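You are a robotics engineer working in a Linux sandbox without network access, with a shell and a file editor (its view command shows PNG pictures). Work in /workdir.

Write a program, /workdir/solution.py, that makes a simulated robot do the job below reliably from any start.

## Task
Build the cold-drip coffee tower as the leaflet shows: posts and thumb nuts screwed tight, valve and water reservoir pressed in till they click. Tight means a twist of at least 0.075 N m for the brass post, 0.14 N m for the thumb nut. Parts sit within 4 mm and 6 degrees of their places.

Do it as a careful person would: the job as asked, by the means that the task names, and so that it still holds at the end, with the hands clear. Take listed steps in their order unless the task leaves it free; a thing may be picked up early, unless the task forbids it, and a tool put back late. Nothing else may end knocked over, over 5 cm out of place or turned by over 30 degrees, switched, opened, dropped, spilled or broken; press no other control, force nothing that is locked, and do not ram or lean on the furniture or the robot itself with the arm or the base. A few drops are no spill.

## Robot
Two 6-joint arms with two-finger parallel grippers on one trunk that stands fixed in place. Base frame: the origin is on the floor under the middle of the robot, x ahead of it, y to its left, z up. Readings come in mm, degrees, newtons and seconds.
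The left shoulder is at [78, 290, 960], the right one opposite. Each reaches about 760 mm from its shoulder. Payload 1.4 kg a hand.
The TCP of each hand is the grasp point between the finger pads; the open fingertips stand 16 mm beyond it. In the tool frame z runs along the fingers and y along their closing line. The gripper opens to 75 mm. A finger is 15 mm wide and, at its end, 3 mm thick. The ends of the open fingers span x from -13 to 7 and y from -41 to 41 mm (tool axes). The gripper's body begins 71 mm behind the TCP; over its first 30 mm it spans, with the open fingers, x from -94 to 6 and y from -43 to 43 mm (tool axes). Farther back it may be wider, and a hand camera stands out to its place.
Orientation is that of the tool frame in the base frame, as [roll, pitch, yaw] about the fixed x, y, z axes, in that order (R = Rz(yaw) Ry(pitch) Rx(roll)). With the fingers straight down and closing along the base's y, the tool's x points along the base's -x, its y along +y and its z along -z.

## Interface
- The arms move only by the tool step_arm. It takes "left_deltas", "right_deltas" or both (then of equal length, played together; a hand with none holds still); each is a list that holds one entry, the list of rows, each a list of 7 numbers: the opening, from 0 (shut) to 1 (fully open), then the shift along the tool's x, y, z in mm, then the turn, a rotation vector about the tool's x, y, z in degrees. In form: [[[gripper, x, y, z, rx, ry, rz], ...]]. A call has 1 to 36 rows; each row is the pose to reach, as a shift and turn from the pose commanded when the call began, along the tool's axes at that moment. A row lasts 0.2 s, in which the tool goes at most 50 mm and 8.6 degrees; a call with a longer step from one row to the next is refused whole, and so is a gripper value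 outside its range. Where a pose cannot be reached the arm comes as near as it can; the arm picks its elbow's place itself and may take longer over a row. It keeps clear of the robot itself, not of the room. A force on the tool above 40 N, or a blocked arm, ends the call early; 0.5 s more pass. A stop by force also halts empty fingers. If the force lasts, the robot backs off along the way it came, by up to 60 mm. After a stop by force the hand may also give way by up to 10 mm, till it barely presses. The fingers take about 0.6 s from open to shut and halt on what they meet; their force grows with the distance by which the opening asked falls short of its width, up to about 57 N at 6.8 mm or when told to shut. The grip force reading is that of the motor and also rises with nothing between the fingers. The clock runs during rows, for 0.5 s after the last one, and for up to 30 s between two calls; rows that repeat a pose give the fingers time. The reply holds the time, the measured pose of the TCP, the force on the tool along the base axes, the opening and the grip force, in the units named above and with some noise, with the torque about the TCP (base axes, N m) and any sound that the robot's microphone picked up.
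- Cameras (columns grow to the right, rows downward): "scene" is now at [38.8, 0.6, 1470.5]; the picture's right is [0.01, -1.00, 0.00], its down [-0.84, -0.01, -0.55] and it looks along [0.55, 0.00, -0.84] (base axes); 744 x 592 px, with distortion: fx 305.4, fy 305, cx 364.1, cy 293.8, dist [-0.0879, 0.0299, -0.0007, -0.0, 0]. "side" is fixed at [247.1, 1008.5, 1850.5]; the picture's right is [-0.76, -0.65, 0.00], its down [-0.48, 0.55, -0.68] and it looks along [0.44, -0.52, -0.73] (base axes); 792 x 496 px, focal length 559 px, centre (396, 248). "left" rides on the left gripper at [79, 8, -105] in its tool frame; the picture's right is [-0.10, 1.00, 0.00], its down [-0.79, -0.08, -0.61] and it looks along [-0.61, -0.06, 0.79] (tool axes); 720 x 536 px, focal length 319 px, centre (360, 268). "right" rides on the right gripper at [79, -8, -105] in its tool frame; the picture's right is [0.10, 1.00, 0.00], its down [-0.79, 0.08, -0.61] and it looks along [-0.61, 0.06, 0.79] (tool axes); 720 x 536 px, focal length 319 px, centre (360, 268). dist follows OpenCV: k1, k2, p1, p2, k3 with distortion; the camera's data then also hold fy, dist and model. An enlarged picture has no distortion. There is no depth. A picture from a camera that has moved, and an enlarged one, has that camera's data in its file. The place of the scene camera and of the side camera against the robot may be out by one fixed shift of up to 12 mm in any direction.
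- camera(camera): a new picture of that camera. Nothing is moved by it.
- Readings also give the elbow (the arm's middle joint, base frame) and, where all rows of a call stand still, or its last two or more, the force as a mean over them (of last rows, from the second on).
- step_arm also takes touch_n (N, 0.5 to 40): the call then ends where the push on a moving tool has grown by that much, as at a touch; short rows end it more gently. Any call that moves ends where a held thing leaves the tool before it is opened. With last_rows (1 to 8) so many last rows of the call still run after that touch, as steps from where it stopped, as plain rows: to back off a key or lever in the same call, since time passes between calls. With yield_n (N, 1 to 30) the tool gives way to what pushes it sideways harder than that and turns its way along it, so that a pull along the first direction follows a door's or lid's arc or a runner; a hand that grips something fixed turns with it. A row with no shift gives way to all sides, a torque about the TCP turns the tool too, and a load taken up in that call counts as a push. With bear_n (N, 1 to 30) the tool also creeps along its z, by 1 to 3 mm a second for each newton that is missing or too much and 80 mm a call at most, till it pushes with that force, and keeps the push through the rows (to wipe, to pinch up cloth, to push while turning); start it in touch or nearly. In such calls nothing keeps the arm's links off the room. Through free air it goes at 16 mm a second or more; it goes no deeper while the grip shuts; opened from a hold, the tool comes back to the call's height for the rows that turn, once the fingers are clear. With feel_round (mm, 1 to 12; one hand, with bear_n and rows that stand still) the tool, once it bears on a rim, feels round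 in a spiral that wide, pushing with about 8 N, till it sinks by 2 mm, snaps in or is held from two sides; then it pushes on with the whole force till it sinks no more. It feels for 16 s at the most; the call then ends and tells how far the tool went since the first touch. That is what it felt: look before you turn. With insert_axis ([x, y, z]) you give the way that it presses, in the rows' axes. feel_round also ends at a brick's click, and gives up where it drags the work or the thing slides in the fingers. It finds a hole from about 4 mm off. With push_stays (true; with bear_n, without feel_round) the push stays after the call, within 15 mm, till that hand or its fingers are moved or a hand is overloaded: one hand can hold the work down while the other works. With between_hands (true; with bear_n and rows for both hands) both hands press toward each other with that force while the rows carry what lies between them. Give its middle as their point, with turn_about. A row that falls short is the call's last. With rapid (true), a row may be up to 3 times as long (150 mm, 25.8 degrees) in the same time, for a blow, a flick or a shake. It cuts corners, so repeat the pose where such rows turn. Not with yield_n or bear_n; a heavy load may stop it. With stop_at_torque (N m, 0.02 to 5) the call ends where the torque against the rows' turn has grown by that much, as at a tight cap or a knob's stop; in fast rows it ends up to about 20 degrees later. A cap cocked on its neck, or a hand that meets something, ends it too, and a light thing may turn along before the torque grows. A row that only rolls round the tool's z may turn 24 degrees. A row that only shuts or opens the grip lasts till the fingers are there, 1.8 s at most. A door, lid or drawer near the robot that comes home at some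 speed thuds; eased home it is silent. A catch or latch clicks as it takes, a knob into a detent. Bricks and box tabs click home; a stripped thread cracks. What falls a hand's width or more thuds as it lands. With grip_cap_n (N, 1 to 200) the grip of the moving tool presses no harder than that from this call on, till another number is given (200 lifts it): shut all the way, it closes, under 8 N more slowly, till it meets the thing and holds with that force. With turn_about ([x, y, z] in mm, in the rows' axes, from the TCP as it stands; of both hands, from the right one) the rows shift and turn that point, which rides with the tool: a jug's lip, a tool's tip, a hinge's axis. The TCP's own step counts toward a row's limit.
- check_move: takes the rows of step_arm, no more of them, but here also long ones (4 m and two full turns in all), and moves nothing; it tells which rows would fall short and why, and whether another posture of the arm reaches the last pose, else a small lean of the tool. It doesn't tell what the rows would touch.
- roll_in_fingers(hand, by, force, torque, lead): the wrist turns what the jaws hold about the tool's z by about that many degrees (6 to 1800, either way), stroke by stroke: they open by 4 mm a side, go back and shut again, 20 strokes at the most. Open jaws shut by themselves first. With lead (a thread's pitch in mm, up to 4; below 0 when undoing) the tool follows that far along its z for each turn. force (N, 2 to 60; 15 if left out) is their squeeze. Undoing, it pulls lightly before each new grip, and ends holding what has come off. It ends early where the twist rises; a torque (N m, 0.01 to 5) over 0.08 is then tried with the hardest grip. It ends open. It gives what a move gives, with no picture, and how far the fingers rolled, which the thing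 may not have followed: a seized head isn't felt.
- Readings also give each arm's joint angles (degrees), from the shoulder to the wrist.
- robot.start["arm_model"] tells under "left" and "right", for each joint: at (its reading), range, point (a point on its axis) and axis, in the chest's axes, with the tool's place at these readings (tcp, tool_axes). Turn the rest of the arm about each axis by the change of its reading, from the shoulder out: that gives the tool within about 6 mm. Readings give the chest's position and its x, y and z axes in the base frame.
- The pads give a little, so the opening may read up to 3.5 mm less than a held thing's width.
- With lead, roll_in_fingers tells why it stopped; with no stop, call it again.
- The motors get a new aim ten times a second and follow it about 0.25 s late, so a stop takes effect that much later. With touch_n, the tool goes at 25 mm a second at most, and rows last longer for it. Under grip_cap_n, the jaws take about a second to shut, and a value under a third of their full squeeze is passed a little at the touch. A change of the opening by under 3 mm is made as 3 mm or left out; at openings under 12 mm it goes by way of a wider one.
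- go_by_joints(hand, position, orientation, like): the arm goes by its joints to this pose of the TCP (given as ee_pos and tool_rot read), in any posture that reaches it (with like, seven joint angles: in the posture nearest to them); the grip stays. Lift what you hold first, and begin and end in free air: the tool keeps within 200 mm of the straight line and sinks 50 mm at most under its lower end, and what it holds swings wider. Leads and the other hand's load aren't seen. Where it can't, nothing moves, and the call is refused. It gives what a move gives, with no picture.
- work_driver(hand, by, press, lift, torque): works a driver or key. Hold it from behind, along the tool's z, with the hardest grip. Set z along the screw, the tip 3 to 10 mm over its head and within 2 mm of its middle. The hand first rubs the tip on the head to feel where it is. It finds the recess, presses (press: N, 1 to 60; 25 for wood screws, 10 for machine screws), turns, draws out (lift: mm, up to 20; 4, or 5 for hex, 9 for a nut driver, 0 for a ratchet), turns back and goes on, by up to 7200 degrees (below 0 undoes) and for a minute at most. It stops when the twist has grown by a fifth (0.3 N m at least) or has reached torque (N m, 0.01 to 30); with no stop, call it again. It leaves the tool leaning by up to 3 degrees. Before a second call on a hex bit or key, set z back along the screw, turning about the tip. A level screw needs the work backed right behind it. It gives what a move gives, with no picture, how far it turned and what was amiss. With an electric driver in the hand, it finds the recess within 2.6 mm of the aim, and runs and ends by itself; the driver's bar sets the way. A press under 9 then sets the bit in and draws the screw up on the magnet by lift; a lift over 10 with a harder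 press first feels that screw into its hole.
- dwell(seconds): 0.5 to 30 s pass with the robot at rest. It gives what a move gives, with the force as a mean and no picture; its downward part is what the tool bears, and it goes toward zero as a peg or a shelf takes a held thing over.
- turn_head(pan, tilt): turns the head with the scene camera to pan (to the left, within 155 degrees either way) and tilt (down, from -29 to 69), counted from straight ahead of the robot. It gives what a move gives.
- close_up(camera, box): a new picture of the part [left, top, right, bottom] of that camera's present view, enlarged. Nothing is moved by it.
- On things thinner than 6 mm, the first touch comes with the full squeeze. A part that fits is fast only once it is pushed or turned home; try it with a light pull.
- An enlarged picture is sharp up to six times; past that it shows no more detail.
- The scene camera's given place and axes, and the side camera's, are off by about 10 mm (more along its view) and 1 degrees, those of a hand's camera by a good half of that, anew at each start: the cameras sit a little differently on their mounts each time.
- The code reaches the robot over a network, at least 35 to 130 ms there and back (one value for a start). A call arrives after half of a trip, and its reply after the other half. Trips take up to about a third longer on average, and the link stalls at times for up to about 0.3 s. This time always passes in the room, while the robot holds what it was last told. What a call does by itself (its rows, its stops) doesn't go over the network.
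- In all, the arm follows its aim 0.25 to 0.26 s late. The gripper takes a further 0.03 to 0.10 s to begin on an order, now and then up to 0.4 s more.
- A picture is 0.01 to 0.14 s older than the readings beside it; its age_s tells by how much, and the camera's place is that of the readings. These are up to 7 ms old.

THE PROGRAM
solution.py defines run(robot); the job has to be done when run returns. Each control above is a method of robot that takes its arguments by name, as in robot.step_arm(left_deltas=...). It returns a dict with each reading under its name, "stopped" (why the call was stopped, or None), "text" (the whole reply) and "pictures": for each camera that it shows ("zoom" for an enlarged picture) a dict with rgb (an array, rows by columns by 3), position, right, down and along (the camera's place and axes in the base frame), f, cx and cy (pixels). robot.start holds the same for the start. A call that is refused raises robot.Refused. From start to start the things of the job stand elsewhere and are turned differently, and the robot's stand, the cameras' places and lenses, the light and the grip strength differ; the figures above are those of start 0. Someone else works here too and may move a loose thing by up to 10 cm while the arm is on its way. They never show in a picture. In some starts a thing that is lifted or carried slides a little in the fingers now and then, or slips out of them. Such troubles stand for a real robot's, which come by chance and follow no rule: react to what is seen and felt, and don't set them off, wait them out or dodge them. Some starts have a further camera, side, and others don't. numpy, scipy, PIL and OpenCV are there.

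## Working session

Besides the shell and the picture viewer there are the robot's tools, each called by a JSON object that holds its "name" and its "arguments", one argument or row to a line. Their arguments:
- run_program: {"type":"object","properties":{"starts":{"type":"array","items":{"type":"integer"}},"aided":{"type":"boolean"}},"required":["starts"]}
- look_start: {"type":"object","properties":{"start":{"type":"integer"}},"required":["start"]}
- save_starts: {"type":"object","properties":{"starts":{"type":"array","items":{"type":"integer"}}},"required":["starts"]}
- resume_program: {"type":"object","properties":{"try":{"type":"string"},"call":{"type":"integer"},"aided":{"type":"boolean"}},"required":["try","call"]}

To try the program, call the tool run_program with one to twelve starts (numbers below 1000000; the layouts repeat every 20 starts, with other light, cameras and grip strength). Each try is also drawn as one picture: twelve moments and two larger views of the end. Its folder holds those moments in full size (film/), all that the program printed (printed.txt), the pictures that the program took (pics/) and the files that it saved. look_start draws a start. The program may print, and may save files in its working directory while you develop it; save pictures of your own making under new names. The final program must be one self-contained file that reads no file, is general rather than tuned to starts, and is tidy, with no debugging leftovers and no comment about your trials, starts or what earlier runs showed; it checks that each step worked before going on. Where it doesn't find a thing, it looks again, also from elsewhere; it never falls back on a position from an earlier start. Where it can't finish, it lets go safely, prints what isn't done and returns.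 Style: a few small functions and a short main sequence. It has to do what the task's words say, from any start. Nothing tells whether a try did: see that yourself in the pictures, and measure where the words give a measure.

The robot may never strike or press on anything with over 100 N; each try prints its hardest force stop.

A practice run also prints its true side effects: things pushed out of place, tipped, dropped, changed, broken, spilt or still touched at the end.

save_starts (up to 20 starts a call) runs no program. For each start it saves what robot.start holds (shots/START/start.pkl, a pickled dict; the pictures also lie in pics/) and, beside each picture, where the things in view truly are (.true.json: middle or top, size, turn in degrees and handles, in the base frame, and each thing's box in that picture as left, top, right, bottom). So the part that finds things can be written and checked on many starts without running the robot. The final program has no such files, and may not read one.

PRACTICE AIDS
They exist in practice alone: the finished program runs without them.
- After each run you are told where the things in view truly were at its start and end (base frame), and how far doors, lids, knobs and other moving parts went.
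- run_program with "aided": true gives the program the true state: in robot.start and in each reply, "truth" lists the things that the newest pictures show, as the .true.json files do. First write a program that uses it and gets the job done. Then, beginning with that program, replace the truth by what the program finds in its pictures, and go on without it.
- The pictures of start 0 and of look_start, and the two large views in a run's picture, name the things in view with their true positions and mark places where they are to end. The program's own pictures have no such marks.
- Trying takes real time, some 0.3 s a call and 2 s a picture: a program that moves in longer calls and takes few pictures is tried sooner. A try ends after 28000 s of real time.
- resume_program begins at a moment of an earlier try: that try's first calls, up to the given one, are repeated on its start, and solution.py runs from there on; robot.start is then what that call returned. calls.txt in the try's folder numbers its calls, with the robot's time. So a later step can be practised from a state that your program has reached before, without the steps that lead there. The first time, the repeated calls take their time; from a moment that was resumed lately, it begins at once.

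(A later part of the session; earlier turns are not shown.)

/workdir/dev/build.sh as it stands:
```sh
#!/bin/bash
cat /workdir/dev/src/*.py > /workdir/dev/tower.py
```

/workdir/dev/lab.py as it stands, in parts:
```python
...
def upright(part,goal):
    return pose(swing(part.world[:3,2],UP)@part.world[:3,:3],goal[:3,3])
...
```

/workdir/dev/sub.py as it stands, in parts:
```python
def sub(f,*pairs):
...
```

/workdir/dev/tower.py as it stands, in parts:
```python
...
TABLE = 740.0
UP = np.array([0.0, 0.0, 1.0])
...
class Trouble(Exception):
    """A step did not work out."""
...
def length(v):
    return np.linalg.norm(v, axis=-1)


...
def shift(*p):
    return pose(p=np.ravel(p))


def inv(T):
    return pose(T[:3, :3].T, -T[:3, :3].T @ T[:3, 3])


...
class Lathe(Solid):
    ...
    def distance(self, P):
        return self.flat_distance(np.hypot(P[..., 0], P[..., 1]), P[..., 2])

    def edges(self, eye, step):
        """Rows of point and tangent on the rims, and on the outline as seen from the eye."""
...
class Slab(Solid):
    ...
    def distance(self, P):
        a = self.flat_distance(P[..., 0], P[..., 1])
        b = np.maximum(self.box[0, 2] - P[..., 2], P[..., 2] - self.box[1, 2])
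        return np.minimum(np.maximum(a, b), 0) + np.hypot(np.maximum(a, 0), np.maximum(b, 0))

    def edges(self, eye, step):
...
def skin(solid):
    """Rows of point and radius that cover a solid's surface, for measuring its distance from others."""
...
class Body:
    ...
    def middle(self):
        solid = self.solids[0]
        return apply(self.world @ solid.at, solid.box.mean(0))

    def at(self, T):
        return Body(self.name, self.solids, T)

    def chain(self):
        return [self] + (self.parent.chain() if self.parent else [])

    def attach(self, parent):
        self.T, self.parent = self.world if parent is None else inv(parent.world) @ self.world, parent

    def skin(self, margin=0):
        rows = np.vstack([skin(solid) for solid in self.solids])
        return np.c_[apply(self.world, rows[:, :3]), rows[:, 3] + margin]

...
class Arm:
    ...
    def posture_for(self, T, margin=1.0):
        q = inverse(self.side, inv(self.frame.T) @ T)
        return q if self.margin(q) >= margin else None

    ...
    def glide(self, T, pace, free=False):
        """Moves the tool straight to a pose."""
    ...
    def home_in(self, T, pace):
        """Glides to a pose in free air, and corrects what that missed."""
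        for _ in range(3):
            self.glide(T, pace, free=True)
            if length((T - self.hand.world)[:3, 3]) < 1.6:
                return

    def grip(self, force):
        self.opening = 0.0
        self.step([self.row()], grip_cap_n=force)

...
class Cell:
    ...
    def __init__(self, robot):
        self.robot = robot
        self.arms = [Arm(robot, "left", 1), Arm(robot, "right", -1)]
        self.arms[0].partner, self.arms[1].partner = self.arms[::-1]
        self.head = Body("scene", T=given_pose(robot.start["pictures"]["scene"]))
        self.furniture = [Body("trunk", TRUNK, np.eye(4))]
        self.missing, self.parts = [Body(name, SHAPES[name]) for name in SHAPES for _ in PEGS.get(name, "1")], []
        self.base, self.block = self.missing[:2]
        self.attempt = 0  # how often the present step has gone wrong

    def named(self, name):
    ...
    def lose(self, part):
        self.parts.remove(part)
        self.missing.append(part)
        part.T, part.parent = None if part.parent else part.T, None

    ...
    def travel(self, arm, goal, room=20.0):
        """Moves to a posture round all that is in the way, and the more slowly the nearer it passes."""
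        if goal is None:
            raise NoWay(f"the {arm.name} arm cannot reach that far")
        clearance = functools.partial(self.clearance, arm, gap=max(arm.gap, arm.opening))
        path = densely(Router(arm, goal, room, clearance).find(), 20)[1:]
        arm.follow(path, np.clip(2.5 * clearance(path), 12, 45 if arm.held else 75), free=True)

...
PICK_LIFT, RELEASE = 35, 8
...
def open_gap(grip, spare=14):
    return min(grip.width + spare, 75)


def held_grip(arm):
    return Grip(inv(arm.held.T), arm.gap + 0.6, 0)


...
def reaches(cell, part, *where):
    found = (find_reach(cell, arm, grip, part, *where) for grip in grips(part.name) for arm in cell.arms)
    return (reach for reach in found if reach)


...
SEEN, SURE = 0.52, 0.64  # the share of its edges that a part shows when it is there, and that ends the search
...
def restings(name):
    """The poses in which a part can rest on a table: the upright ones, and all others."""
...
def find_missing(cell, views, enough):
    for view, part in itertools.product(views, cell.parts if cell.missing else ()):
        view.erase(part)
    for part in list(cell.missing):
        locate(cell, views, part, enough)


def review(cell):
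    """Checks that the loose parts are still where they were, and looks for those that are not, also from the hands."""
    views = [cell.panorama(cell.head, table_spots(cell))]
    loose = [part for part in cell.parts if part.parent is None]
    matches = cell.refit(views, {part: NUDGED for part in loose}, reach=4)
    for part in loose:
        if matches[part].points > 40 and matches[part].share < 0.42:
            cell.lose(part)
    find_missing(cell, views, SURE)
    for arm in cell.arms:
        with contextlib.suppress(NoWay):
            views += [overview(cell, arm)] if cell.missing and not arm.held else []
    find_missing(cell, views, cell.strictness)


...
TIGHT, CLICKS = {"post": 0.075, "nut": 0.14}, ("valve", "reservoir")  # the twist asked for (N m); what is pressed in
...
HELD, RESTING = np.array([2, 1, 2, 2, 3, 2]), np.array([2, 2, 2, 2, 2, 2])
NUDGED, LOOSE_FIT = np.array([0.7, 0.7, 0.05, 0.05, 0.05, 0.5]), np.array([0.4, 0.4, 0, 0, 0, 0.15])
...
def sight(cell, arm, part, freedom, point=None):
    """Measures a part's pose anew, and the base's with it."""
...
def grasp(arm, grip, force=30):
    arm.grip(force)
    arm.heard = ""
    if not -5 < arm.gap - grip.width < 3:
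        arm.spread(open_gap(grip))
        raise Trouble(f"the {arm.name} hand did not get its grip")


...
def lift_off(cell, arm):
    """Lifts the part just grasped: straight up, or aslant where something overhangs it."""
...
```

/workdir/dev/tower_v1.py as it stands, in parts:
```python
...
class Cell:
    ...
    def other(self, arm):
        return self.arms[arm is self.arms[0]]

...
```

```bash
cd /workdir/dev; cat case.py conf.py exp3.py stub.py; cat t67.py
```

```text
from lab import *
import lab,glob
lab.note=lambda *a:None;Cell.refit=lab._refit;tower.locate=lab._locate
def case(tag):
    s,n=tag.split(':');d=sorted(glob.glob(f'/workdir/runs/*_start{s}/views{n}.pkl'))[-1]
    cell=restore(None,d.replace('views','case'));D=pickle.load(open(d,'rb'));V=[]
    for png,f,c,T,bl in D['views']:
        v=View(dict(rgb=cv2.imdecode(png,1),f=f,cx=c[0]+.5,cy=c[1]+.5),Body('still',T=T));v.blinds=[Body('finger',s,T) for s,T in zip(FINGERS,bl)];V.append(v)
    cell.missing=[Body(n,SHAPES[n],T) for n,T in D['miss']]
    return cell,V,D['truth']
def crop(v,cell,p,bodies,r=70,size=300):
    im=overlay(v,bodies,cell.parts+cell.furniture[2:],1);u=v.project(p);h=int(r*v.scale(p))
    return cv2.resize(cv2.getRectSubPix(im,(2*h,2*h),tuple(map(float,u))),(size,size))
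if __name__=='__main__':
    ims=[]
    for tag in sys.argv[1:]:
        cell,V,tr=case(tag);v=V[0];P=v.project(table_spots(cell));a,b=np.maximum(P.min(0)-60,0).astype(int),(P.max(0)+60).astype(int)
        im=cv2.resize(v.rgb[a[1]:b[1],a[0]:b[0],::-1],(640,420),interpolation=cv2.INTER_AREA);cv2.putText(im,tag,(5,20),0,.7,(0,0,255),2);ims.append(im)
    while len(ims)%3: ims.append(0*im)
    cv2.imwrite('/tmp/a.jpg',np.vstack([np.hstack(ims[k:k+3]) for k in range(0,len(ims),3)]))
import os
FROM=None;TO=99;WATCH=[];SEED=0;LIMIT=3300;CHANCE=0
DROPS=("post","flask","wide shelf","chamber","nut","valve","reservoir") if os.getcwd()[-2:] in ('20','22','25','27') else ("chamber","filter","spreader","narrow shelf","nut","valve","reservoir","cover")
"""whole job under the harness; conf.py: FROM (step to resume at, None = whole), TO"""
from lab import *
import lab,re,conf
KNOWN=set()
_get=Spy.__getattr__
def get(s,k):
    f=_get(s,k)
    def g(**a):
        r=f(**a)
        for line in r['text'].splitlines():
            key=re.sub(r'[-\d.]+','',line)[:60]
            if key not in KNOWN or re.search('sound|click|thud|crack|hear|left the|slid',line):
                KNOWN.add(key)
                with open('odd.txt','a') as o: print(N[0],k,line[:300],file=o)
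        return r
    return g
Spy.__getattr__=get
def report(cell,name):
    if not cell.robot.truth: return
    cell.view(cell.head);b=[t for t in cell.robot.truth if NAME.get(t['name'])=='base']
    for t in cell.robot.truth:
        if NAME.get(t['name'])==name and b and length(np.subtract(t['centre'],b[0]['centre'])[:2])<100: print(name,(rot('z',-b[0]['yaw'])@np.subtract(t['centre'],[*b[0]['centre'][:2],0])).round().astype(int),t['tilt'] or '',end='')
    print(end='| ')
_do=tower.do_step
def do_step(cell,name,x,*a):
    k=STEPS.index((name,x));save(cell,f'step{k}');note('STEP',k,name)
    if k>=conf.TO: raise SystemError('stop')
    WATCH[:]=[1] if name in conf.WATCH and cell.robot.truth else [];CELL[:]=[cell]
    _do(cell,name,x,*a);report(cell,name)
tower.do_step=do_step
_init=Trouble.__init__
def init(s,*a):
    _init(s,*a);note('TROUBLE',*a,[f.name for f in traceback.extract_stack()[-7:-1]])
Trouble.__init__=init
@guarded
def run(robot):
    k=conf.FROM
    if k is not None:
        cell=restore(robot,getattr(conf,'STATE',None) or latest(f'step{k}'));tower.Cell=lambda r:cell;tower.get_ready=lambda c:None;tower.STEPS=STEPS[k:]
    tower.run(robot)
import sys
sys.path.insert(0,'/workdir/dev')
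from exp3 import run
from dry import *
from case import case
for tag in sys.argv[1:]:
    cell,V,_=case(tag);part=cell.missing[0];f=f'/tmp/T{tag}.npy'
    if not os.path.exists(f): find_missing(cell,V,.5);np.save(f,part.T)
    else: part.T=np.load(f);cell.parts.append(part)
    G=lambda r:f"{r.arm.name[0]}{r.grip.tool[2,3]:.0f}/{angle_between(r.grip.tool[:3,2],UP)-90:.0f}/c{abs(angle_between(r.tool[:3,1],UP)-90):.0f}"
    print(tag,part.middle,apart([part],[cell.base]),apart([part],cell.furniture[3:]))
    for sp,room in ((14,-3.5),(7,.5),(7,-2),(6,-4)): print(sp,room,*map(G,reaches(cell,part,part.world,35,sp,room)))
```

```bash
cd /workdir/dev; cat sub.py; cat src/30_vision.py | sed -n 1,207p | grep -n "def \|class " ; grep -n "Reach(" src/*.py; grep -n "SEEN\|SURE" src/*.py | grep -v "^src/60"; grep -n "SEEN\|SURE" *.py | grep -v "^tower" | head
```

```text
def sub(f,*pairs):
    import glob
    p=glob.glob(f'/workdir/dev/src/{f}*')[0] if f[0].isdigit() else '/workdir/dev/'+f;s=open(p).read()
    for a,b in zip(pairs[::2],pairs[1::2]):
        if isinstance(a,tuple):
            i=s.index(a[0]);j=s.index(a[1],i+1) if a[1] else len(s);s=s[:i]+b+s[j:]
        else:
            assert s.count(a)==1,(s.count(a),a);s=s.replace(a,b)
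    open(p,'w').write(s)
    import os;os.system('/workdir/dev/build.sh')
6:def given_pose(picture):
11:def lookup(image, u, v):
15:class View:
18:    def __init__(self, picture, camera):
28:    def project(self, points):
32:    def point_at(self, pixel, height):
38:    def scale(self, point):
42:    def shows(self, points, border=5):
46:    def colour(self, points):
50:    def directions(self, level):
59:    def erase(self, body):
65:class Outline:
68:    def __init__(self, view, body, others):
85:    def __len__(self):
88:    def votes(self, reach):
101:    def match_whole(self, reach):
110:    def match_each(self, reach):
126:    def errors(self, slack):
135:    def tally(self):
140:    def gradient(self, points):
149:class Unknown:
152:    def __init__(self, body, spread, pivot=None):
157:    def step(self, change):
162:    def jacobian(self, outline, points, gradient):
171:def solve(outlines, unknowns, slacks):
187:def fit(sightings, unknowns, others, reach):
202:def agreement(matches, enough=250, unseen=0.0):
src/50_grips.py:116:                    return Reach(costs[k] + grip.cost / 2, arm, grip, tools[k], away)
src/50_grips.py:139:                    return giving[0], Reach(cost, taker, take.grip, tool, -50 * tool[:3, 2])
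src/50_grips.py:149:    starts = [Reach(0, arm, held_grip(arm), None, None) for arm in cell.arms if arm.held is part]
src/70_handling.py:104:    release(Reach(0, arm, held_grip(arm), None, -50 * arm.hand.world[:3, 2]))
src/70_handling.py:144:    give = Reach(0, giver, held_grip(giver), None, None)
```

```bash
cd /workdir/dev; cat src/80_fastening.py
```

```text
# ---------------------------------------------------------------- screwing and pressing

Sweep = collections.namedtuple("Sweep", "score arm grip headings")
HOLD_SPOTS = [(0, 0), (30, 40), (55, 35), (84, 35)]  # held down near its middle, the base turns least easily
PITCH, SINKING = 1.0, np.array([0.2, 0.2, 3, 0.1, 0.1, 0])  # the threads' pitch; how a part on one may have moved
PULSE = np.array([0.3, 0.55, 0.8, 1, 1, 1, 1, 0.7, 0.4, 0.15, 0])  # a push, row by row


def find_hold(cell, arm, x, y):
    """A pose in which the shut fingertips touch the base that far from its middle, with the hand over to its own side."""
    choices = []
    spots = apply(cell.base.world, list(itertools.product({-x, x}, {-y, y}, [BASE_TOP])))
    for spot, heading, (dip, roll) in itertools.product(spots, range(-90, 91, 15), POKES):
        T = tool_pose(spot, heading, dip, roll) @ shift(-FINGERTIP)
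        postures = [arm.posture_for(shift(0, 0, z) @ T, 4) for z in (8, 30)]
        choices.append((strain(postures) + abs(roll) / 15 - arm.side * (T[1, 3] + apply(T, WRIST_IN_TOOL)[1]) / 20, T, postures))
    for cost, T, postures in sorted(choices, key=first):
        if cost < np.inf and cell.clearance(arm, postures, 0, arm.partner.bodies, 13).min() > 4:
            return T


def find_sweep(cell, arm, part):
    """The best grip for turning a standing part, for its leverage and the length of its stroke, and the headings it passes."""
    def score(count):
        return 50 * np.log(count - 1) + 4 * grip.width - grip.cost if count > 5 else 0

    best, headings = Sweep(0, arm, None, []), np.arange(150, -151, -6)
    for grip in grips(part.name):
        postures = [arm.posture_for(pose(rot("z", h), part.world[:3, 3]) @ grip.tool, 6) for h in headings]
        free = np.array([q is not None and abs(q[4] - 90) < 68 and q[2] > 38 for q in postures])
        if score(free.sum()) > best.score:
            free[free] = cell.clearance(arm, list(itertools.compress(postures, free)), open_gap(grip), (), 12) > 2.5
            run = max((list(run) for ok, run in itertools.groupby(range(len(free)), free.__getitem__) if ok), key=len, default=[])
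            best = max(best, Sweep(score(len(run)), arm, grip, headings[run]), key=first)
    return best


def plan_screwing(cell, part):
    """The best Sweep of one hand, and the pose in which the other holds the base down meanwhile."""
    plans = []
    for helper, (x, y) in itertools.product(cell.arms, HOLD_SPOTS):
        hold = find_hold(cell, helper, x, y)
        if hold is not None:
            with posed(helper, helper.posture_for(hold), 0):
                sweep = find_sweep(cell, helper.partner, part)
            plans += [(sweep.score - 0.6 * x, sweep, hold)] if sweep.score else []
    if not plans:
        raise Trouble(f"no room to turn the {part.name}")
    return max(plans, key=first)[1:]


def path_round(sweep, part):
    """The postures in which the hand passes round the part's axis, clockwise."""
    path = [sweep.arm.posture_for(pose(rot("z", h), part.world[:3, 3]) @ sweep.grip.tool, -1) for h in sweep.headings]
    if any(q is None for q in path):
        raise Trouble(f"the {sweep.arm.name} arm cannot turn the {part.name}")
    return path


def hold_down(cell, arm, hold):
    """Presses the base onto the table with the shut fingertips."""
    arm.spread(0)
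    cell.travel(arm, arm.posture_for(shift(0, 0, 30) @ hold))
    sight(cell, arm, cell.base, NUDGED)
    arm.glide(shift(0, 0, 5) @ hold, 10, free=True)
    arm.glide(hold, 4)
    arm.send([arm.posture] * 6, push=12)


def way_in(cell, sweep, part):
    """Poses of the tool that lead from free air to the part, and round it to the middle of the sweep."""
    middle = np.median(sweep.headings)
    tools = [pose(rot("z", h), part.world[:3, 3]) @ sweep.grip.tool for h in sorted(sweep.headings, key=lambda h: abs(h - middle))]
    for tool, rise in itertools.product(tools, (0, 0.7, -0.4)):
        outside = shift(45 * unit(rise * UP - tool[:3, 2])) @ tool
        if cell.room(sweep.arm, [outside, blend(outside, tool, 0.6)], [part]) > 5:
            return outside, tool, tools[0]
    raise Trouble(f"no way in to the {part.name}")


def take_hold(cell, sweep, part, way):
    """Puts the open fingers round the part and tries the stroke, to learn the arm's errors along it."""
    arm, middle = sweep.arm, len(sweep.headings) // 2
    cell.travel(arm, arm.posture_for(way[0]))
    sight(cell, arm, part, SINKING)
    for T, pace in zip(way[1:], (12, 60)):
        arm.glide(T, pace, free=True)
    for leg in (np.s_[middle::-1], np.s_[:middle + 1], np.s_[middle:]):
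        arm.follow(path_round(sweep, part)[leg], 60, free=True)
        with contextlib.suppress(Trouble):
            sight(cell, arm, part, SINKING / 4)
            arm.learn()


def stroke(sweep, part, shut):
    """Ends the stroke under way, swings back open, and turns on till the wrist is straight; returns the twist felt there."""
    arm, path = sweep.arm, path_round(sweep, part)
    here, straight = span(path - arm.posture).argmin(), max(3, np.abs(np.array(path)[:, 4] - 90).argmin())
    legs = [(eased(arm.side, path[here:] + path[-1:], 70), arm.opening),
            (path[-1:] + eased(arm.side, path[::-1], 100), open_gap(sweep.grip)),
            (path[:1] + eased(arm.side, path[:straight + 1], 70), shut)]
    postures, openings = zip(*[(q, opening) for leg, opening in legs for q in leg])
    for k in range(0, len(postures), 36):
        arm.send(postures[k:k + 36], 0, openings[k:k + 36])
    return arm.twist


def tighten(cell, sweep, part):
    """Strokes till the twist has risen by what is asked, or two turns past the thread's length; returns that twist, if it rose."""
    arm, width, asked, twists = sweep.arm, sweep.grip.width, TIGHT[part.name], [0.0]
    while len(twists) < (SEATS[part.name].rest / PITCH + 2) * 360 / np.ptp(sweep.headings) + 2:
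        shut = max(width - 4.3 - sum(twist > 0.1 for twist in twists), 0) if part.name == "nut" else 0
        twists.append(stroke(sweep, part, shut))
        if arm.gap < width - 2.4:
            raise Trouble(f"the fingers have come off the {part.name}")
        if max(min(twists[-2:]), twists[-1] - 0.1) > np.clip(np.median(twists), 0.02, 0.04) + asked:
            return twists[-1]
        if len(twists) % 7 == 0:
            arm.spread(open_gap(sweep.grip))
            glance(cell, arm, part, SINKING)
            arm.spread(shut)


def start_thread(cell, reach, x):
    """Gives the held part a short turn under a light push, so that its thread catches; returns the turned Reach."""
    arm, axis = reach.arm, reach.arm.held.world[:3, 3]
    for angle in range(-30, 0, 5):
        R = rot("z", angle)
        if cell.room(arm, [about(axis, R) @ shift(share * reach.away) @ arm.hand.world for share in (0, 0.5, 1)], [arm.held]) > 3:
            arm.send([arm.posture] * 2, 3)
            arm.send([arm.posture_for(about(axis, rot("z", a)) @ arm.hand.world, -5) for a in np.linspace(0, angle, 8)], 3)
            arm.send([arm.posture] * 2)
            sight(cell, arm, arm.held, HELD, axis)
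            if off_seat(cell, arm.held, x)[0] > 2.5:
                raise Trouble(f"the thread of the {arm.held.name} does not catch")
            return reach._replace(away=R @ reach.away)
    return reach


def screw(cell, part, x):
    """Screws a part down stroke by stroke, till the fingers slip on it at more than the twist asked for."""
    stand_back(cell)
    sweep, hold = plan_screwing(cell, part)
    arm, helper = sweep.arm, sweep.arm.partner
    hold_down(cell, helper, hold)
    arm.spread(open_gap(sweep.grip))
    way = way_in(cell, sweep, part)
    take_hold(cell, sweep, part, way)
    felt = tighten(cell, sweep, part)
    arm.spread(open_gap(sweep.grip))
    for T, pace in zip(way[::-1], (60, 60, 15)):
        arm.glide(T, pace)
    helper.send([helper.posture] * 5)
    helper.glide(shift(0, 0, 30) @ helper.hand.world, 10)
    height, rest = SEATS[part.name][:2]
    part.T = shift(x, 0, BASE_TOP + height + rest / 2)
    sight(cell, arm, part, SINKING, part.world[:3, 3] + 20 * UP)
    if off_seat(cell, part, x)[1] > (0.6 * rest if felt else 1):
        raise Trouble(f"the {part.name} has not gone down its thread")
    if not felt and part.name == "nut":
        raise Trouble("the nut is not tight yet")
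    part.T = shift(x, 0, BASE_TOP + height)
    print(f"The {part.name} is screwed down" + (f", with a twist of {felt:.2f} N m." if felt else " as far as it goes."))


def press_home(cell, reach, x):
    """Presses the held part straight down, each time harder, till it is heard to snap in; then lets go."""
    arm, part = reach.arm, reach.arm.held
    arm.grip(200)
    for push in (4, 14, 19, 23, 27, 31):
        if "snap" not in arm.heard:
            sight(cell, arm, part, HELD)
            goal = shift(0, 0, off_seat(cell, part, x)[1] / 2) @ seat_of(cell, part, x) @ inv(part.T)
            arm.glide(goal, 6)
            with contextlib.suppress(Trouble):
                arm.send([arm.posture_for(goal, -1)] * len(PULSE), push * PULSE)
    release(reach)
    part.T = seat_of(cell, part, x)
    if "snap" not in arm.heard:
        raise Trouble(f"the {part.name} has not snapped in")
    part.attach(cell.base)
```

```bash
cd /workdir/dev; cp tower.py tower_v6.py; cat > /tmp/e1.py <<'EOF'
from sub import sub
sub('60','''SEEN, SURE = 0.52, 0.64  # the share of its edges that a part shows when it is there, and that ends the search
''','''SEEN = 0.52  # the share of its edges that a part shows at least when it is there
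''',
'    return [np.eye(4)], poses\n','    return [] if name in (*CLICKS, "post") else [np.eye(4)], poses\n',
('def is_possible','def rate'),'''def is_possible(cell, part):
    """Whether the part is over the table, rests on something, and is not inside anything."""
    others, points = [body for body in cell.movables if part not in body.chain()], part.skin()[:, :3]
    twins = [other for other in others if other.name == part.name and length(part.middle - other.middle) < 12]
    depths, below = (-np.min([other.distance(points - z * UP, 60) for other in others + cell.furniture], 0) for z in (0, 4))
    return (cell.furniture[1].distance(np.array([[*part.middle[:2], TABLE - 5]]))[0] < 5 and below.max() > -3
            and depths.max() < 4 and np.mean(depths > 2) < 0.1 and not twins)


''',
'if max(best[0], found[0]) < SURE else','if max(best[0], found[0]) < cell.sure else',
'        if best[0] < SURE:\n','        if best[0] < cell.sure:\n',
'restings(part.name) if best[0] < SEEN else','restings(part.name) if best[0] < cell.sure - 0.12 else',
'if best[0] < SURE else best','if best[0] < cell.sure else best',
'find_missing(cell, views, SURE)','find_missing(cell, views, cell.sure)')
sub('45','''    @property
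    def movables''','''    @property
    def sure(self):
        """The search for a part ends at a place where it shows this share of its edges."""
        return min(0.64 + 0.07 * self.attempt, 0.9)

    @property
    def movables''')
sub('50','''Reach = collections.namedtuple("Reach", "cost arm grip tool away")  # a grip put on a part; open fingers come from away
''','''# A grip put on a part: the fingers, open by spare mm more than its width, come from away.
Reach = collections.namedtuple("Reach", "cost arm grip tool away spare", defaults=(None, None, 0))
''',
'Reach(costs[k] + grip.cost / 2, arm, grip, tools[k], away)','Reach(costs[k] + grip.cost / 2, arm, grip, tools[k], away, spare)',
'Reach(0, arm, held_grip(arm), None, None)','Reach(0, arm, held_grip(arm))')
sub('70','Reach(0, giver, held_grip(giver), None, None)','Reach(0, giver, held_grip(giver))',
('def pick(','def hand_over'),'''@contextlib.contextmanager
def or_lost(cell, part):
    """After trouble in here, the part is looked for anew."""
    try:
        yield
    except Trouble:
        cell.lose(part)
        raise


def pick(cell, part, reach):
    arm, before = reach.arm, part.world
    arm.opening = min(reach.grip.width + 30, 75)
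    cell.travel(arm, arm.posture_for(shift(reach.away) @ reach.tool))
    with or_lost(cell, part):
        sight(cell, arm, part, RESTING if cell.attempt else 2 * NUDGED)
    if length(part.middle - part.at(before).middle) > 5:
        raise Trouble(f"the {part.name} has been moved")
    arm.opening = open_gap(reach.grip, reach.spare)
    tool = part.world @ inv(before) @ reach.tool
    arm.glide(shift(reach.away / 2) @ tool, 15, free=True)
    arm.home_in(tool, 10)
    with or_lost(cell, part):
        grasp(arm, reach.grip)
    arm.held = part
    part.attach(arm.hand)
    lift_off(cell, arm)


''',
'''    poses = [] if part.name in (*CLICKS, "post") else (8 * upright)[:36]
    poses += sorted(''','''    poses = 8 * upright[:1] + upright[2::2] + sorted(''',
'''    for rise, T in itertools.product((4, 20, 45), poses):''','''    for (rise, room), T in itertools.product([(4, 1.2), (20, -1), (45, -4)], poses):''',
'shift(0, 0, rise) @ place, PICK_LIFT, RELEASE)','shift(0, 0, rise) @ place, PICK_LIFT, RELEASE, room)',
'''    for room in () if part.parent else (1.2, -0.5, -2, -3.5):
        starts = list(reaches(cell, part, part.world, PICK_LIFT, 14, room))''',
'''    for spare, room in () if part.parent else ((14, 1.2), (8, 0.5), (14, -0.5), (8, -2), (6, -4)):
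        starts = list(reaches(cell, part, part.world, PICK_LIFT, spare, room))''')
sub('45','45 if arm.held else 75','28 if arm.held else 75')
EOF
python /tmp/e1.py 2>&1 || (cp /tmp/e1.py . && python e1.py); grep -n "def at" -A6 src/20_solids.py; grep -n "poses = 8" src/70_handling.py; cat exp6.py; cat drop.sh dry.sh sv.sh
```

```text
Traceback (most recent call last):
  File "/tmp/e1.py", line 1, in <module>
    from sub import sub
ModuleNotFoundError: No module named 'sub'
173:    def at(self, T):
174-        return Body(self.name, self.solids, T)
175-
176-    def chain(self):
177-        return [self] + (self.parent.chain() if self.parent else [])
178-
179:    def attach(self, parent):
180-        self.T, self.parent = self.world if parent is None else inv(parent.world) @ self.world, parent
181-
182-    def skin(self, margin=0):
183-        rows = np.vstack([skin(solid) for solid in self.solids])
184-        return np.c_[apply(self.world, rows[:, :3]), rows[:, 3] + margin]
185-
182:    poses = 8 * upright[:1] + upright[2::2] + sorted(lying[::len(lying) // 60 + 1], key=lambda T: 3 * abs(T[2, 2]) - T[0, 2])
"""practice only: lets each part fall on its way, runs the recovery, then throws the part away"""
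from exp3 import *
import exp3
rng=np.random.default_rng(START+conf.SEED);DROP=[];OUT=[]
def survey(cell,view):
    c=restore(None,f'/workdir/dev/cells/{START}.pkl');N[0]=NN[0]
    cell.head.T=c.head.T
    for k in ('parts','missing','furniture','base','block'): setattr(cell,k,getattr(c,k))
NN=[0];_survey=survey
def survey2(cell,view): NN[0]=N[0];_survey(cell,view)
tower.survey=survey2
_send=Arm.send
def send(a,Q,push=0.,openings=None):
    if DROP and a.held and any(f.name=='travel' for f in traceback.extract_stack()):
        k=min(DROP.pop(),len(Q)-1);Q=Q[:k+2]
        _send(a,Q,push,[0]*k+[min(a.gap+14,75)]*2);a.step([a.row()]*3);raise Trouble('dropped')
    return _send(a,Q,push,openings)
Arm.send=send
_find=tower.find_missing
def find_missing(cell,views,enough):
    miss=list(cell.missing)
    if not miss: return
    with contextlib.redirect_stdout(None): save(cell,f'case{N[0]}')
    pickle.dump(dict(miss=[(b.name,b.T) for b in miss],truth=TRUTH[:],views=[(cv2.imencode('.png',v.rgb)[1],v.f,v.centre,v.camera.world,[b.T for b in v.blinds]) for v in views]),open(f'views{N[0]}.pkl','wb'))
    t=time.process_time();S=[]
    def loc(*a): S.append(lab._locate(*a))
    tower.locate=loc;_find(cell,views,enough)
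    for b,s in zip(miss,S):
        tr=[t for t in TRUTH if NAME.get(t['name'])==b.name and all(length(t['centre']-o.middle)>15 for o in cell.named(b.name) if o is not b)]
        note('FIND',b.name,len(views),'%.2f %.0fs'%(s,time.process_time()-t),b in cell.parts and f'{b.middle.round()} {angle_between(b.T[:3,2],UP):.0f}','true',[(t['centre'],t['tilt']) for t in tr])
tower.find_missing=find_missing;TRUTH=[]
_pan=Cell.panorama
def pan(cell,camera,pts):
    if camera is cell.head: cell.view(cell.head);TRUTH[:]=cell.robot.truth or []
    return _pan(cell,camera,pts)
Cell.panorama=pan
def mount(cell,part,x):
    seat=SEATS[part.name]._replace(rest=14) if part.name=='filter' else SEATS[part.name]
    arm=fetch(cell,part,shift(0,0,seat.rest)@seat_of(cell,part,x),seat.gates[0]+20).arm
    if DROP: cell.travel(arm,arm.posture_for(shift(0,0,seat.gates[0]+20)@find_reach(cell,arm,held_grip(arm),part,shift(0,0,seat.rest)@seat_of(cell,part,x),seat.gates[0]+20,RELEASE,-3).tool))
    cell.park(arm);q=PARKED.copy();q[0]=-110;cell.travel(arm,q);arm.held=None;cell.parts.remove(part);arm.spread(75)
tower.mount=mount;tower.ATTEMPTS=7
@guarded
def run(robot):
    cell=Cell(robot);tower.print=lambda *a:None
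    with contextlib.redirect_stdout(None):
        get_ready(cell)
        for k,(name,x) in enumerate(STEPS):
            if time.time()-T0>conf.LIMIT: break
            note('STEP',k,name);DROP[:]=[int(rng.integers(1,5))]*(name in conf.DROPS or rng.random()<conf.CHANCE);d=bool(DROP);n=N[0]
            try: exp3._do(cell,name,x);r=cell.attempt
            except Trouble: r='FAIL';tower.finish(cell)
            except Exception: r='CRASH';note(traceback.format_exc())
            if d or r: OUT.append(f'{name[:3]}@{n}:{r}')
            cell.missing.clear()
    print(*OUT)
_choose=tower.choose;GONE={}
def choose(cell,name,x):
    if any(b.name==name for b in cell.missing):
        if cell.attempt>1: cell.missing.clear();GONE[name,x]=1
        raise Trouble('missing')
    if (name,x) in GONE: raise Trouble('gone')
    if cell.attempt==0: CUR[:]=[_choose(cell,name,x)]
    return CUR[0] if CUR and CUR[0].name==name else _choose(cell,name,x)
CUR=[];tower.choose=choose
export OMP_NUM_THREADS=1 OPENBLAS_NUM_THREADS=1
echo $1 | xargs -n1 -P2 sh -c "timeout ${4:-250} python drop.py \$0 $2 $3 2>&1 | tail -${5:-14}" | grep -v '^ *$'
export OMP_NUM_THREADS=1 OPENBLAS_NUM_THREADS=1
echo $1 | tr ' ' '\n' | xargs -P2 -I{} python dry.py {} "${@:2}" 2>&1 | sort -n
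export OMP_NUM_THREADS=1 OPENBLAS_NUM_THREADS=1
echo $@ | xargs -n1 -P2 python t32.py 2>&1 | grep -v '^  ' | sed -E 's/([a-z]{2})[a-z ]* 0\.([0-9]+);/\1\2/g; s/  +/ /g'
```

```bash
cd /workdir/dev; rm e1.py; cat > ed.py <<'EOF'
from sub import sub
sub('70',('@contextlib.contextmanager\ndef or_lost','def hand_over'),'''def pick(cell, part, reach):
    arm, before = reach.arm, part.world
    arm.opening = min(reach.grip.width + 30, 75)
    cell.travel(arm, arm.posture_for(shift(reach.away) @ reach.tool))
    cell.doubted = part
    sight(cell, arm, part, RESTING if cell.attempt else 2 * NUDGED)
    if length(part.middle - part.at(before).middle) > 5:
        raise Trouble(f"the {part.name} has been moved")
    arm.opening = open_gap(reach.grip, reach.spare)
    tool = part.world @ inv(before) @ reach.tool
    arm.glide(shift(reach.away / 2) @ tool, 15, free=True)
    arm.home_in(tool, 10)
    grasp(arm, reach.grip)
    arm.held, cell.doubted = part, None
    part.attach(arm.hand)
    lift_off(cell, arm)


''','8 * upright[:1] + upright[2::2] + sorted','(8 * upright)[:36] + sorted')
sub('45','''        self.attempt = 0  # how often the present step has gone wrong
''','''        self.attempt, self.doubted = 0, None  # how often the present step has gone wrong; a part that a hand has missed
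''')
sub('60','        if matches[part].points > 40 and matches[part].share < 0.42:','        if part is cell.doubted or matches[part].points > 40 and matches[part].share < 0.42:')
EOF
python ed.py; cat lab.py | head -120
```

```text
"""dev harness: logging, overlays, state pickles"""
from dv import *
import tower,time,os,traceback
LOG=[];N=[0]
class Spy:
    def __init__(s,robot): s.r=robot;s.start=robot.start;s.Refused=robot.Refused;s.truth=robot.start.get('truth');s.t=robot.start.get('time_s',0)
    def __getattr__(s,k):
        def f(**a):
            r=getattr(s.r,k)(**a);N[0]+=1;s.last=r
            if r.get('truth'): s.truth=r['truth']
            if 'time_s' in r: s.t=r['time_s']
            if r.get('stopped'): print(f'[{N[0]}] STOPPED',r['stopped'])
            for key in r:
                if 'sound' in key or 'hear' in key: print(f'[{N[0]}]',key,r[key])
            return r
        return f
def state(cell):
    B=cell.parts+cell.furniture+[b for a in cell.arms for b in (a.hand,)]
    ix=lambda b:None if b not in B else B.index(b)
    return dict(n=N[0],head=cell.head.T,parts=[(b.name,b.T,ix(b.parent)) for b in cell.parts],furn=[(b.name,b.world) for b in cell.furniture],
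      extra={k:v for k,v in vars(cell).items() if isinstance(v,(int,float,str,np.ndarray))},
      arms=[dict({k:v for k,v in vars(a).items() if isinstance(v,(float,int,np.ndarray)) or k=='samples'},cam=a.camera.T,fr=a.frame.T,held=ix(a.held)) for a in cell.arms])
def save(cell,tag):
    pickle.dump(dict(state(cell),start={k:v for k,v in cell.robot.start.items() if k!='pictures'},lens={c:dict(p,rgb=p['rgb'].shape) for c,p in cell.robot.start['pictures'].items()}),open(f'{tag}.pkl','wb'))
    print(f'{tag}@{N[0]} w{time.time()-T0:.0f}',end=' ')
class Fake:
    Refused=Exception;t=0
def restore(robot,path):
    S=pickle.load(open(path,'rb'));robot=robot or Fake()
    robot.start=dict(S['start'],pictures={c:dict(p,rgb=np.zeros(p['rgb'],np.uint8)) for c,p in S['lens'].items()})
    cell=Cell(robot);cell.head.T=S['head'];N[0]=S['n'];vars(cell).update(S['extra'])
    cell.parts=[]
    for n,T,_ in S['parts']:
        b=next(b for b in cell.missing if b.name==n);b.T=T;cell.missing.remove(b);cell.parts.append(b)
    cell.furniture=[Body(n,FURNITURE.get(n,TRUNK),T) for n,T in S['furn']]
    B=cell.parts+cell.furniture+[a.hand for a in cell.arms]
    for b,(_,_,p) in zip(cell.parts,S['parts']): b.parent=None if p is None else B[p]
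    for a,d in zip(cell.arms,S['arms']):
        d=dict(d);a.camera.T=d.pop('cam');a.frame.T=d.pop('fr');h=d.pop('held');vars(a).update(d);a.held=None if h is None else B[h];a.show(a.posture,a.gap)
    return cell
T0=time.time()
_step=Arm.step
def step(a,rows,**o):
    r=_step(a,rows,**o);n=a.name
    LOG.append(dict(n=N[0],t=r['time_s'],arm=n,rows=len(rows),cmd=a.command,read=a.reading,j=np.delete(r[n+'_joint angles'],2),pos=r[n+'_ee_pos'],way=a.way.copy(),gap=a.gap,hand=a.hand.world,F=r.get(n+'_mean force',r[n+'_wrist_force']),M=r[n+'_ft_torque'],grip=r[n+'_finger_force']))
    l=LOG[-1]
    with open('moves.txt','a') as f: print(l['n'],l['t'],n[0],len(rows),'p',l['hand'][:3,3].round(1),'lag',None if l['cmd'] is None else l['cmd']-l['read'],''.join('-0+'[int(w)+1] for w in a.way),'bias',np.r_[a.sag,a.drag],'gap',a.gap,l['grip'],'F',l['F'],l['M'],file=f)
    return r
Arm.step=step
_refit=Cell.refit
def refit(cell,views,freedoms,*a,**k):
    before={b:b.T.copy() for b in freedoms};hands=[x.hand.world for x in cell.arms];S=state(cell)
    m=_refit(cell,views,freedoms,*a,**k)
    with open('moves.txt','a') as f:
        print(N[0],'LOOK %.2f'%agreement(m),[v.camera.name for v in views],*[f'{x.name} {x.hand.world[:3,3]-h[:3,3]} {length(turn_vector(x.hand.world@inv(h))):.2f}' for x,h in zip(cell.arms,hands) if x.camera in [v.camera for v in views]],
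          *[f'| {b.name} {m[b].points},{m[b].share:.2f} {b.T[:3,3]-T[:3,3]} {turn_vector(b.T@inv(T))}' for b,T in before.items() if b in m],file=f)
    for i,v in enumerate(views):
        cv2.imwrite(f'v{N[0]:04d}{v.camera.name[0]}{i}.jpg',overlay(v,cell.parts,cell.movables,1),[1,88])
    return m
Cell.refit=refit
def true_cell(robot,run):
    cell=Cell(robot)
    for a in cell.arms: a.follow(densely([a.posture,PARKED],40),75)
    D,cell.parts,cam,V=world(run);cell.head.T=cam.T
    m=([t for t in truth(int(run.split('start')[1])) if 'menu' in t['name']]+[dict(centre=[380,611],yaw=-104)])[0]
    T=pose(rot('z',m['yaw']+98),(*m['centre'][:2],TABLE))@shift(-84,-217,0)
    cell.furniture+=[Body(n,s,T) for n,s in FURNITURE.items()]
    return cell
def tell(cell,*names):
    print('   truth',[(NAME[t['name']],t['centre'],t['yaw'],t['tilt']) for t in cell.robot.truth or [] if NAME.get(t['name']) in names])
def guarded(f):
    def run(robot):
        try: f(Spy(robot))
        except Exception: print(traceback.format_exc()[-900:])
        pickle.dump(LOG,open('log.pkl','wb'))
    return run
def raw(a,Q,**k):
    o=inv(forward(a.side,a.command));rows=[]
    for q in Q:
        a.command=q;s=o@forward(a.side,q);rows.append([*s[:3,3],*turn_vector(s)])
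    return a.step(rows,**k)
def direct(cell,part,goal,lift,arms=None):
    best=(np.inf,)
    for a in arms or cell.arms:
        for g in sorted(grips(part.name),key=lambda g:g.cost):
            if g.cost+4>best[0]: break
            c2,r2=find_reach(cell,a,part,goal,g,lift,8)
            if r2 is None: continue
            c1,r1=find_reach(cell,a,part,part.world,g,35,8)
            if c1+c2+g.cost<best[0]: best=(c1+c2+g.cost,r1,r2)
    return best
def desc(r): return f'{r.arm.name} w{r.grip.width} at{r.grip.tool[:3,3].round()} head {bearing(r.tool[:3,2]):.0f} dip {angle_between(r.tool[:3,2],UP)-90:.0f}'
def look3(cell,a,point,free):
    return cell.refit([cell.view(a.camera),cell.view(a.partner.camera,point,80),cell.view(cell.head,point,100)],free)
def upright(part,goal):
    return pose(swing(part.world[:3,2],UP)@part.world[:3,:3],goal[:3,3])
def where(part,goal): return f'off {part.world[:3,3]-goal[:3,3]} tilt {angle_between(part.world[:3,2],UP):.1f}'
START=int(os.getcwd().split('start')[-1]) if 'start' in os.getcwd() else None
def latest(tag,start=None):
    import glob;return sorted(glob.glob(f'/workdir/runs/*_start{start or START}/{tag}.pkl'))[-1]
def note(*a):
    with open('moves.txt','a') as f: print(N[0],'##',*a,file=f)
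_off=tower.off_seat
def off_seat(cell,part,x):
    r=_off(cell,part,x);note(part.name,'aside %.1f height %.1f turned %.1f'%r);return r
tower.off_seat=off_seat
_stroke=tower.stroke
def stroke(sw,p,*a):
    t=_stroke(sw,p,*a);note('twist %.2f'%t,np.ptp(sw.headings),sw.grip.width,*(truth_of(CELL[0],p) if WATCH else ()));return t
tower.stroke=stroke;CELL=[];WATCH=[]
def truth_of(cell,p):
    cell.view(cell.head);out=[]
    for n in {'base':0,'post':0,p.name:0}:
        t=min((t for t in cell.robot.truth or [] if NAME.get(t['name'])==n),key=lambda t:length(t['centre']-p.middle),default=None)
        if t: out+=[n,*(t['centre'][:2] if n=='base' else t['centre'][2:]),t['yaw'],t['tilt'] or '']
    return out
_plan=tower.plan_grips
def plan_grips(cell,p,*a):
    t=time.process_time();plan=_plan(cell,p,*a)
    note('PLAN',p.name,'%.1fs'%(time.process_time()-t),plan and [(r.arm.name,round(r.cost),r.grip.width,round(r.grip.tool[2,3]),round(angle_between(r.grip.tool[:3,2],UP)-90)) for r in plan]);return plan
```

```bash
cd /workdir/dev; grep -h FIND ../runs/036*/moves.txt | wc -l; for d in ../runs/036*; do grep FIND $d/moves.txt | sed "s/^/${d##*start}:/; s/## FIND//" ; done | cut -c1-130 | head -90
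```

```text
84
20:77  post 1 0.89 56s [685. -19. 748.] 90 true [([697.0, -20.0, 748.0], 90)]
20:190  flask 1 0.77 2s [350. 188. 778.] 0 true [([360.0, 184.0, 777.0], 0)]
20:235  wide shelf 1 0.93 16s [489.  40. 746.] 0 true [([501.0, 37.0, 746.0], 0)]
20:250  wide shelf 1 0.93 18s [486.   9. 746.] 0 true [([498.0, 6.0, 746.0], 0)]
20:309  chamber 1 0.89 16s [490. 234. 771.] 57 true [([500.0, 230.0, 771.0], 57)]
20:466  nut 1 0.48 7s False true [([495.0, -208.0, 776.0], 0)]
20:478  nut 3 0.91 41s [ 526. -161.  775.] 3 true [([495.0, -208.0, 776.0], 0)]
20:521  nut 1 0.38 7s False true [([495.0, -208.0, 776.0], 0), ([478.0, -271.0, 776.0], 0)]
20:533  nut 3 0.87 47s [ 563. -258.  775.] 88 true [([495.0, -208.0, 776.0], 0), ([478.0, -271.0, 776.0], 0)]
20:602  valve 1 0.85 13s [456. -27. 756.] 90 true [([516.0, -126.0, 766.0], 0)]
20:645  reservoir 1 0.78 15s [465. -33. 771.] 53 true [([463.0, 112.0, 768.0], 90)]
22:78  post 1 0.65 60s [629.   7. 748.] 90 true [([621.0, 9.0, 748.0], 90)]
22:190  flask 1 0.58 29s False true [([560.0, 237.0, 772.0], 90)]
22:202  flask 3 0.64 104s [571. 240. 772.] 90 true [([560.0, 237.0, 772.0], 90)]
22:263  wide shelf 1 0.94 17s [465.  62. 746.] 0 true [([454.0, 61.0, 746.0], 0)]
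22:321  chamber 1 0.61 25s False true [([482.0, 266.0, 766.0], 90)]
22:333  chamber 3 0.66 0s [492. 268. 766.] 90 true [([482.0, 266.0, 766.0], 90)]
22:461  nut 1 0.57 1s False true [([563.0, -212.0, 775.0], 90)]
22:473  nut 3 0.87 43s [ 577. -211.  775.] 87 true [([563.0, -212.0, 775.0], 90)]
22:534  nut 1 0.58 1s False true [([-402.0, 59.0, 11.0], 90), ([593.0, -479.0, 11.0], 90)]
22:546  nut 3 0.60 70s [678. 145. 773.] 67 true [([-402.0, 59.0, 11.0], 90), ([593.0, -479.0, 11.0], 90)]
22:674  valve 1 0.73 2s [312.  18. 764.] 0 true [([309.0, 19.0, 764.0], 180)]
27:78  chamber 1 0.21 16s False true [([539.0, 411.0, 773.0], 0)]
27:84  chamber 2 0.48 100s [543. 410. 773.] 2 true [([539.0, 411.0, 773.0], 0)]
27:96  chamber 1 0.20 16s False true [([539.0, 411.0, 773.0], 0)]
27:102  chamber 2 0.45 98s [542. 410. 773.] 2 true [([539.0, 411.0, 773.0], 0)]
27:117  chamber 1 0.21 17s False true [([539.0, 411.0, 773.0], 0)]
27:123  chamber 2 0.45 100s [639. 226. 810.] 75 true [([539.0, 411.0, 773.0], 0)]
27:157  chamber 1 0.75 1s [542. 410. 773.] 0 true [([539.0, 411.0, 773.0], 0)]
27:179  post 1 0.53 58s False true [([680.0, -66.0, 874.0], 15), ([527.0, -92.0, 763.0], 101)]
27:191  post 3 0.62 478s [500. -96. 759.] 100 true [([680.0, -66.0, 874.0], 15), ([527.0, -92.0, 763.0], 101)]
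29:183  chamber 1 0.69 16s [504. 145. 766.] 90 true [([499.0, 154.0, 766.0], 90)]
29:243  filter 1 0.74 2s [ 497. -245.  759.] 0 true [([499.0, -235.0, 759.0], 0)]
29:285  spreader 1 0.78 1s [676.  87. 750.] 0 true [([672.0, 99.0, 749.0], 0)]
29:357  narrow shelf 1 0.94 16s [426. -61. 746.] 0 true [([425.0, -53.0, 746.0], 0)]
29:417  nut 1 0.45 11s False true [([194.0, -215.0, 11.0], 90)]
29:429  nut 3 0.61 66s [733.  12. 773.] 48 true [([194.0, -215.0, 11.0], 90)]
29:477  nut 1 0.59 1s False true [([194.0, -215.0, 11.0], 90)]
29:489  nut 3 0.60 75s [752. 232. 751.] 90 true [([194.0, -215.0, 11.0], 90)]
29:531  nut 1 0.43 10s False true [([194.0, -215.0, 11.0], 90), ([486.0, -171.0, 11.0], 90)]
29:543  nut 3 0.56 73s [736.  12. 771.] 44 true [([194.0, -215.0, 11.0], 90), ([486.0, -171.0, 11.0], 90)]
29:604  valve 1 0.72 0s [ 546. -265.  766.] 0 true [([548.0, -254.0, 766.0], 0)]
29:642  reservoir 1 0.69 16s [ 399. -157.  769.] 90 true [([399.0, -148.0, 769.0], 90)]
29:684  cover 1 0.88 1s [552.  99. 755.] 0 true [([549.0, 110.0, 754.0], 0)]
30:193  reservoir 1 0.65 18s [ 438. -223.  769.] 90 true [([427.0, -214.0, 769.0], 90)]
30:214  chamber 1 0.77 2s [589. 152. 773.] 0 true [([576.0, 160.0, 773.0], 0)]
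30:254  filter 1 0.75 2s [ 437. -277.  759.] 0 true [([426.0, -268.0, 759.0], 0)]
30:295  spreader 1 0.85 2s [590. -19. 750.] 0 true [([578.0, -10.0, 749.0], 0)]
30:337  narrow shelf 1 0.92 16s [ 410. -101.  746.] 0 true [([398.0, -92.0, 746.0], 0)]
30:398  nut 1 0.77 0s [ 518. -414.  775.] 0 true [([507.0, -405.0, 776.0], 0)]
30:436  nut 1 0.40 8s False true [([-1535.0, -482.0, 11.0], 90), ([563.0, -448.0, 775.0], 90)]
30:448  nut 3 0.74 33s [ 569. -458.  774.] 81 true [([-1535.0, -482.0, 11.0], 90), ([563.0, -448.0, 775.0], 90)]
30:491  valve 1 0.88 14s [ 465. -305.  754.] 58 true [([454.0, -296.0, 755.0], 58)]
30:532  reservoir 1 0.73 14s [ 480. -196.  771.] 53 true [([469.0, -187.0, 771.0], 53)]
30:574  cover 1 0.83 2s [419. 116. 755.] 0 true [([407.0, 125.0, 754.0], 0)]
34:202  chamber 1 0.74 2s [648. 445. 773.] 0 true [([650.0, 434.0, 773.0], 0)]
34:249  filter 1 0.73 1s [368. 170. 759.] 0 true [([373.0, 158.0, 759.0], 0)]
34:292  spreader 1 0.84 1s [748. 331. 749.] 0 true [([751.0, 321.0, 749.0], 0)]
34:311  spreader 1 0.86 1s [707. 336. 750.] 0 true [([710.0, 326.0, 749.0], 0)]
34:335  spreader 1 0.86 1s [702. 316. 750.] 0 true [([705.0, 306.0, 749.0], 0)]
34:385  narrow shelf 1 0.86 17s [420. 176. 746.] 0 true [([424.0, 164.0, 746.0], 0)]
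34:454  nut 1 0.45 8s False true [([429.0, -25.0, 776.0], 0)]
34:466  nut 3 0.93 48s [423. -14. 775.] 1 true [([429.0, -25.0, 776.0], 0)]
34:517  nut 1 0.45 20s False true [([-37.0, 303.0, 12.0], 158), ([396.0, -71.0, 776.0], 0)]
34:517  valve 1 0.84 20s [358.  82. 756.] 90 true [([363.0, 70.0, 756.0], 90)]
34:529  nut 3 0.65 47s [751. 158. 783.] 143 true [([-37.0, 303.0, 12.0], 158), ([396.0, -71.0, 776.0], 0)]
34:547  nut 1 0.45 9s False true [([-37.0, 303.0, 12.0], 158), ([396.0, -71.0, 776.0], 0)]
34:559  nut 3 0.58 70s [800. 249. 765.] 48 true [([-37.0, 303.0, 12.0], 158), ([396.0, -71.0, 776.0], 0)]
34:643  valve 1 0.70 2s [353. 120. 764.] 1 true [([364.0, 71.0, 789.0], 90)]
34:763  reservoir 1 0.87 19s [382. 267. 771.] 53 true [([331.0, 276.0, 769.0], 90)]
34:811  cover 1 0.84 1s [577. 365. 755.] 0 true [([569.0, 361.0, 754.0], 0)]
38:181  chamber 1 0.52 26s False true [([293.0, 234.0, 766.0], 90)]
38:193  chamber 3 0.56 176s [300. 244. 767.] 89 true [([293.0, 234.0, 766.0], 90)]
38:257  filter 1 0.73 1s [418. -72. 759.] 0 true [([418.0, -78.0, 759.0], 0)]
38:300  spreader 1 0.88 1s [483. 275. 750.] 0 true [([474.0, 269.0, 749.0], 0)]
38:343  narrow shelf 1 0.92 13s [333.  45. 746.] 0 true [([330.0, 37.0, 746.0], 0)]
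38:403  nut 1 0.49 7s False true [([470.0, -227.0, 775.0], 90)]
38:415  nut 3 0.71 29s [ 468. -224.  774.] 72 true [([470.0, -227.0, 775.0], 90)]
38:458  nut 1 0.47 10s False true [([-176.0, -2048.0, 11.0], 90), ([584.0, -274.0, 751.0], 90)]
38:470  nut 3 0.74 37s [ 579. -271.  751.] 90 true [([-176.0, -2048.0, 11.0], 90), ([584.0, -274.0, 751.0], 90)]
38:540  valve 1 0.71 2s [520. -78. 764.] 1 true [([526.0, -61.0, 787.0], 90)]
38:652  reservoir 1 0.41 22s False true [([521.0, -142.0, 792.0], 0)]
38:664  reservoir 3 0.72 94s [ 526. -121.  807.] 1 true [([521.0, -142.0, 792.0], 0)]
38:706  cover 1 0.78 1s [568. 217. 755.] 0 true [([538.0, 258.0, 754.0], 0)]
```

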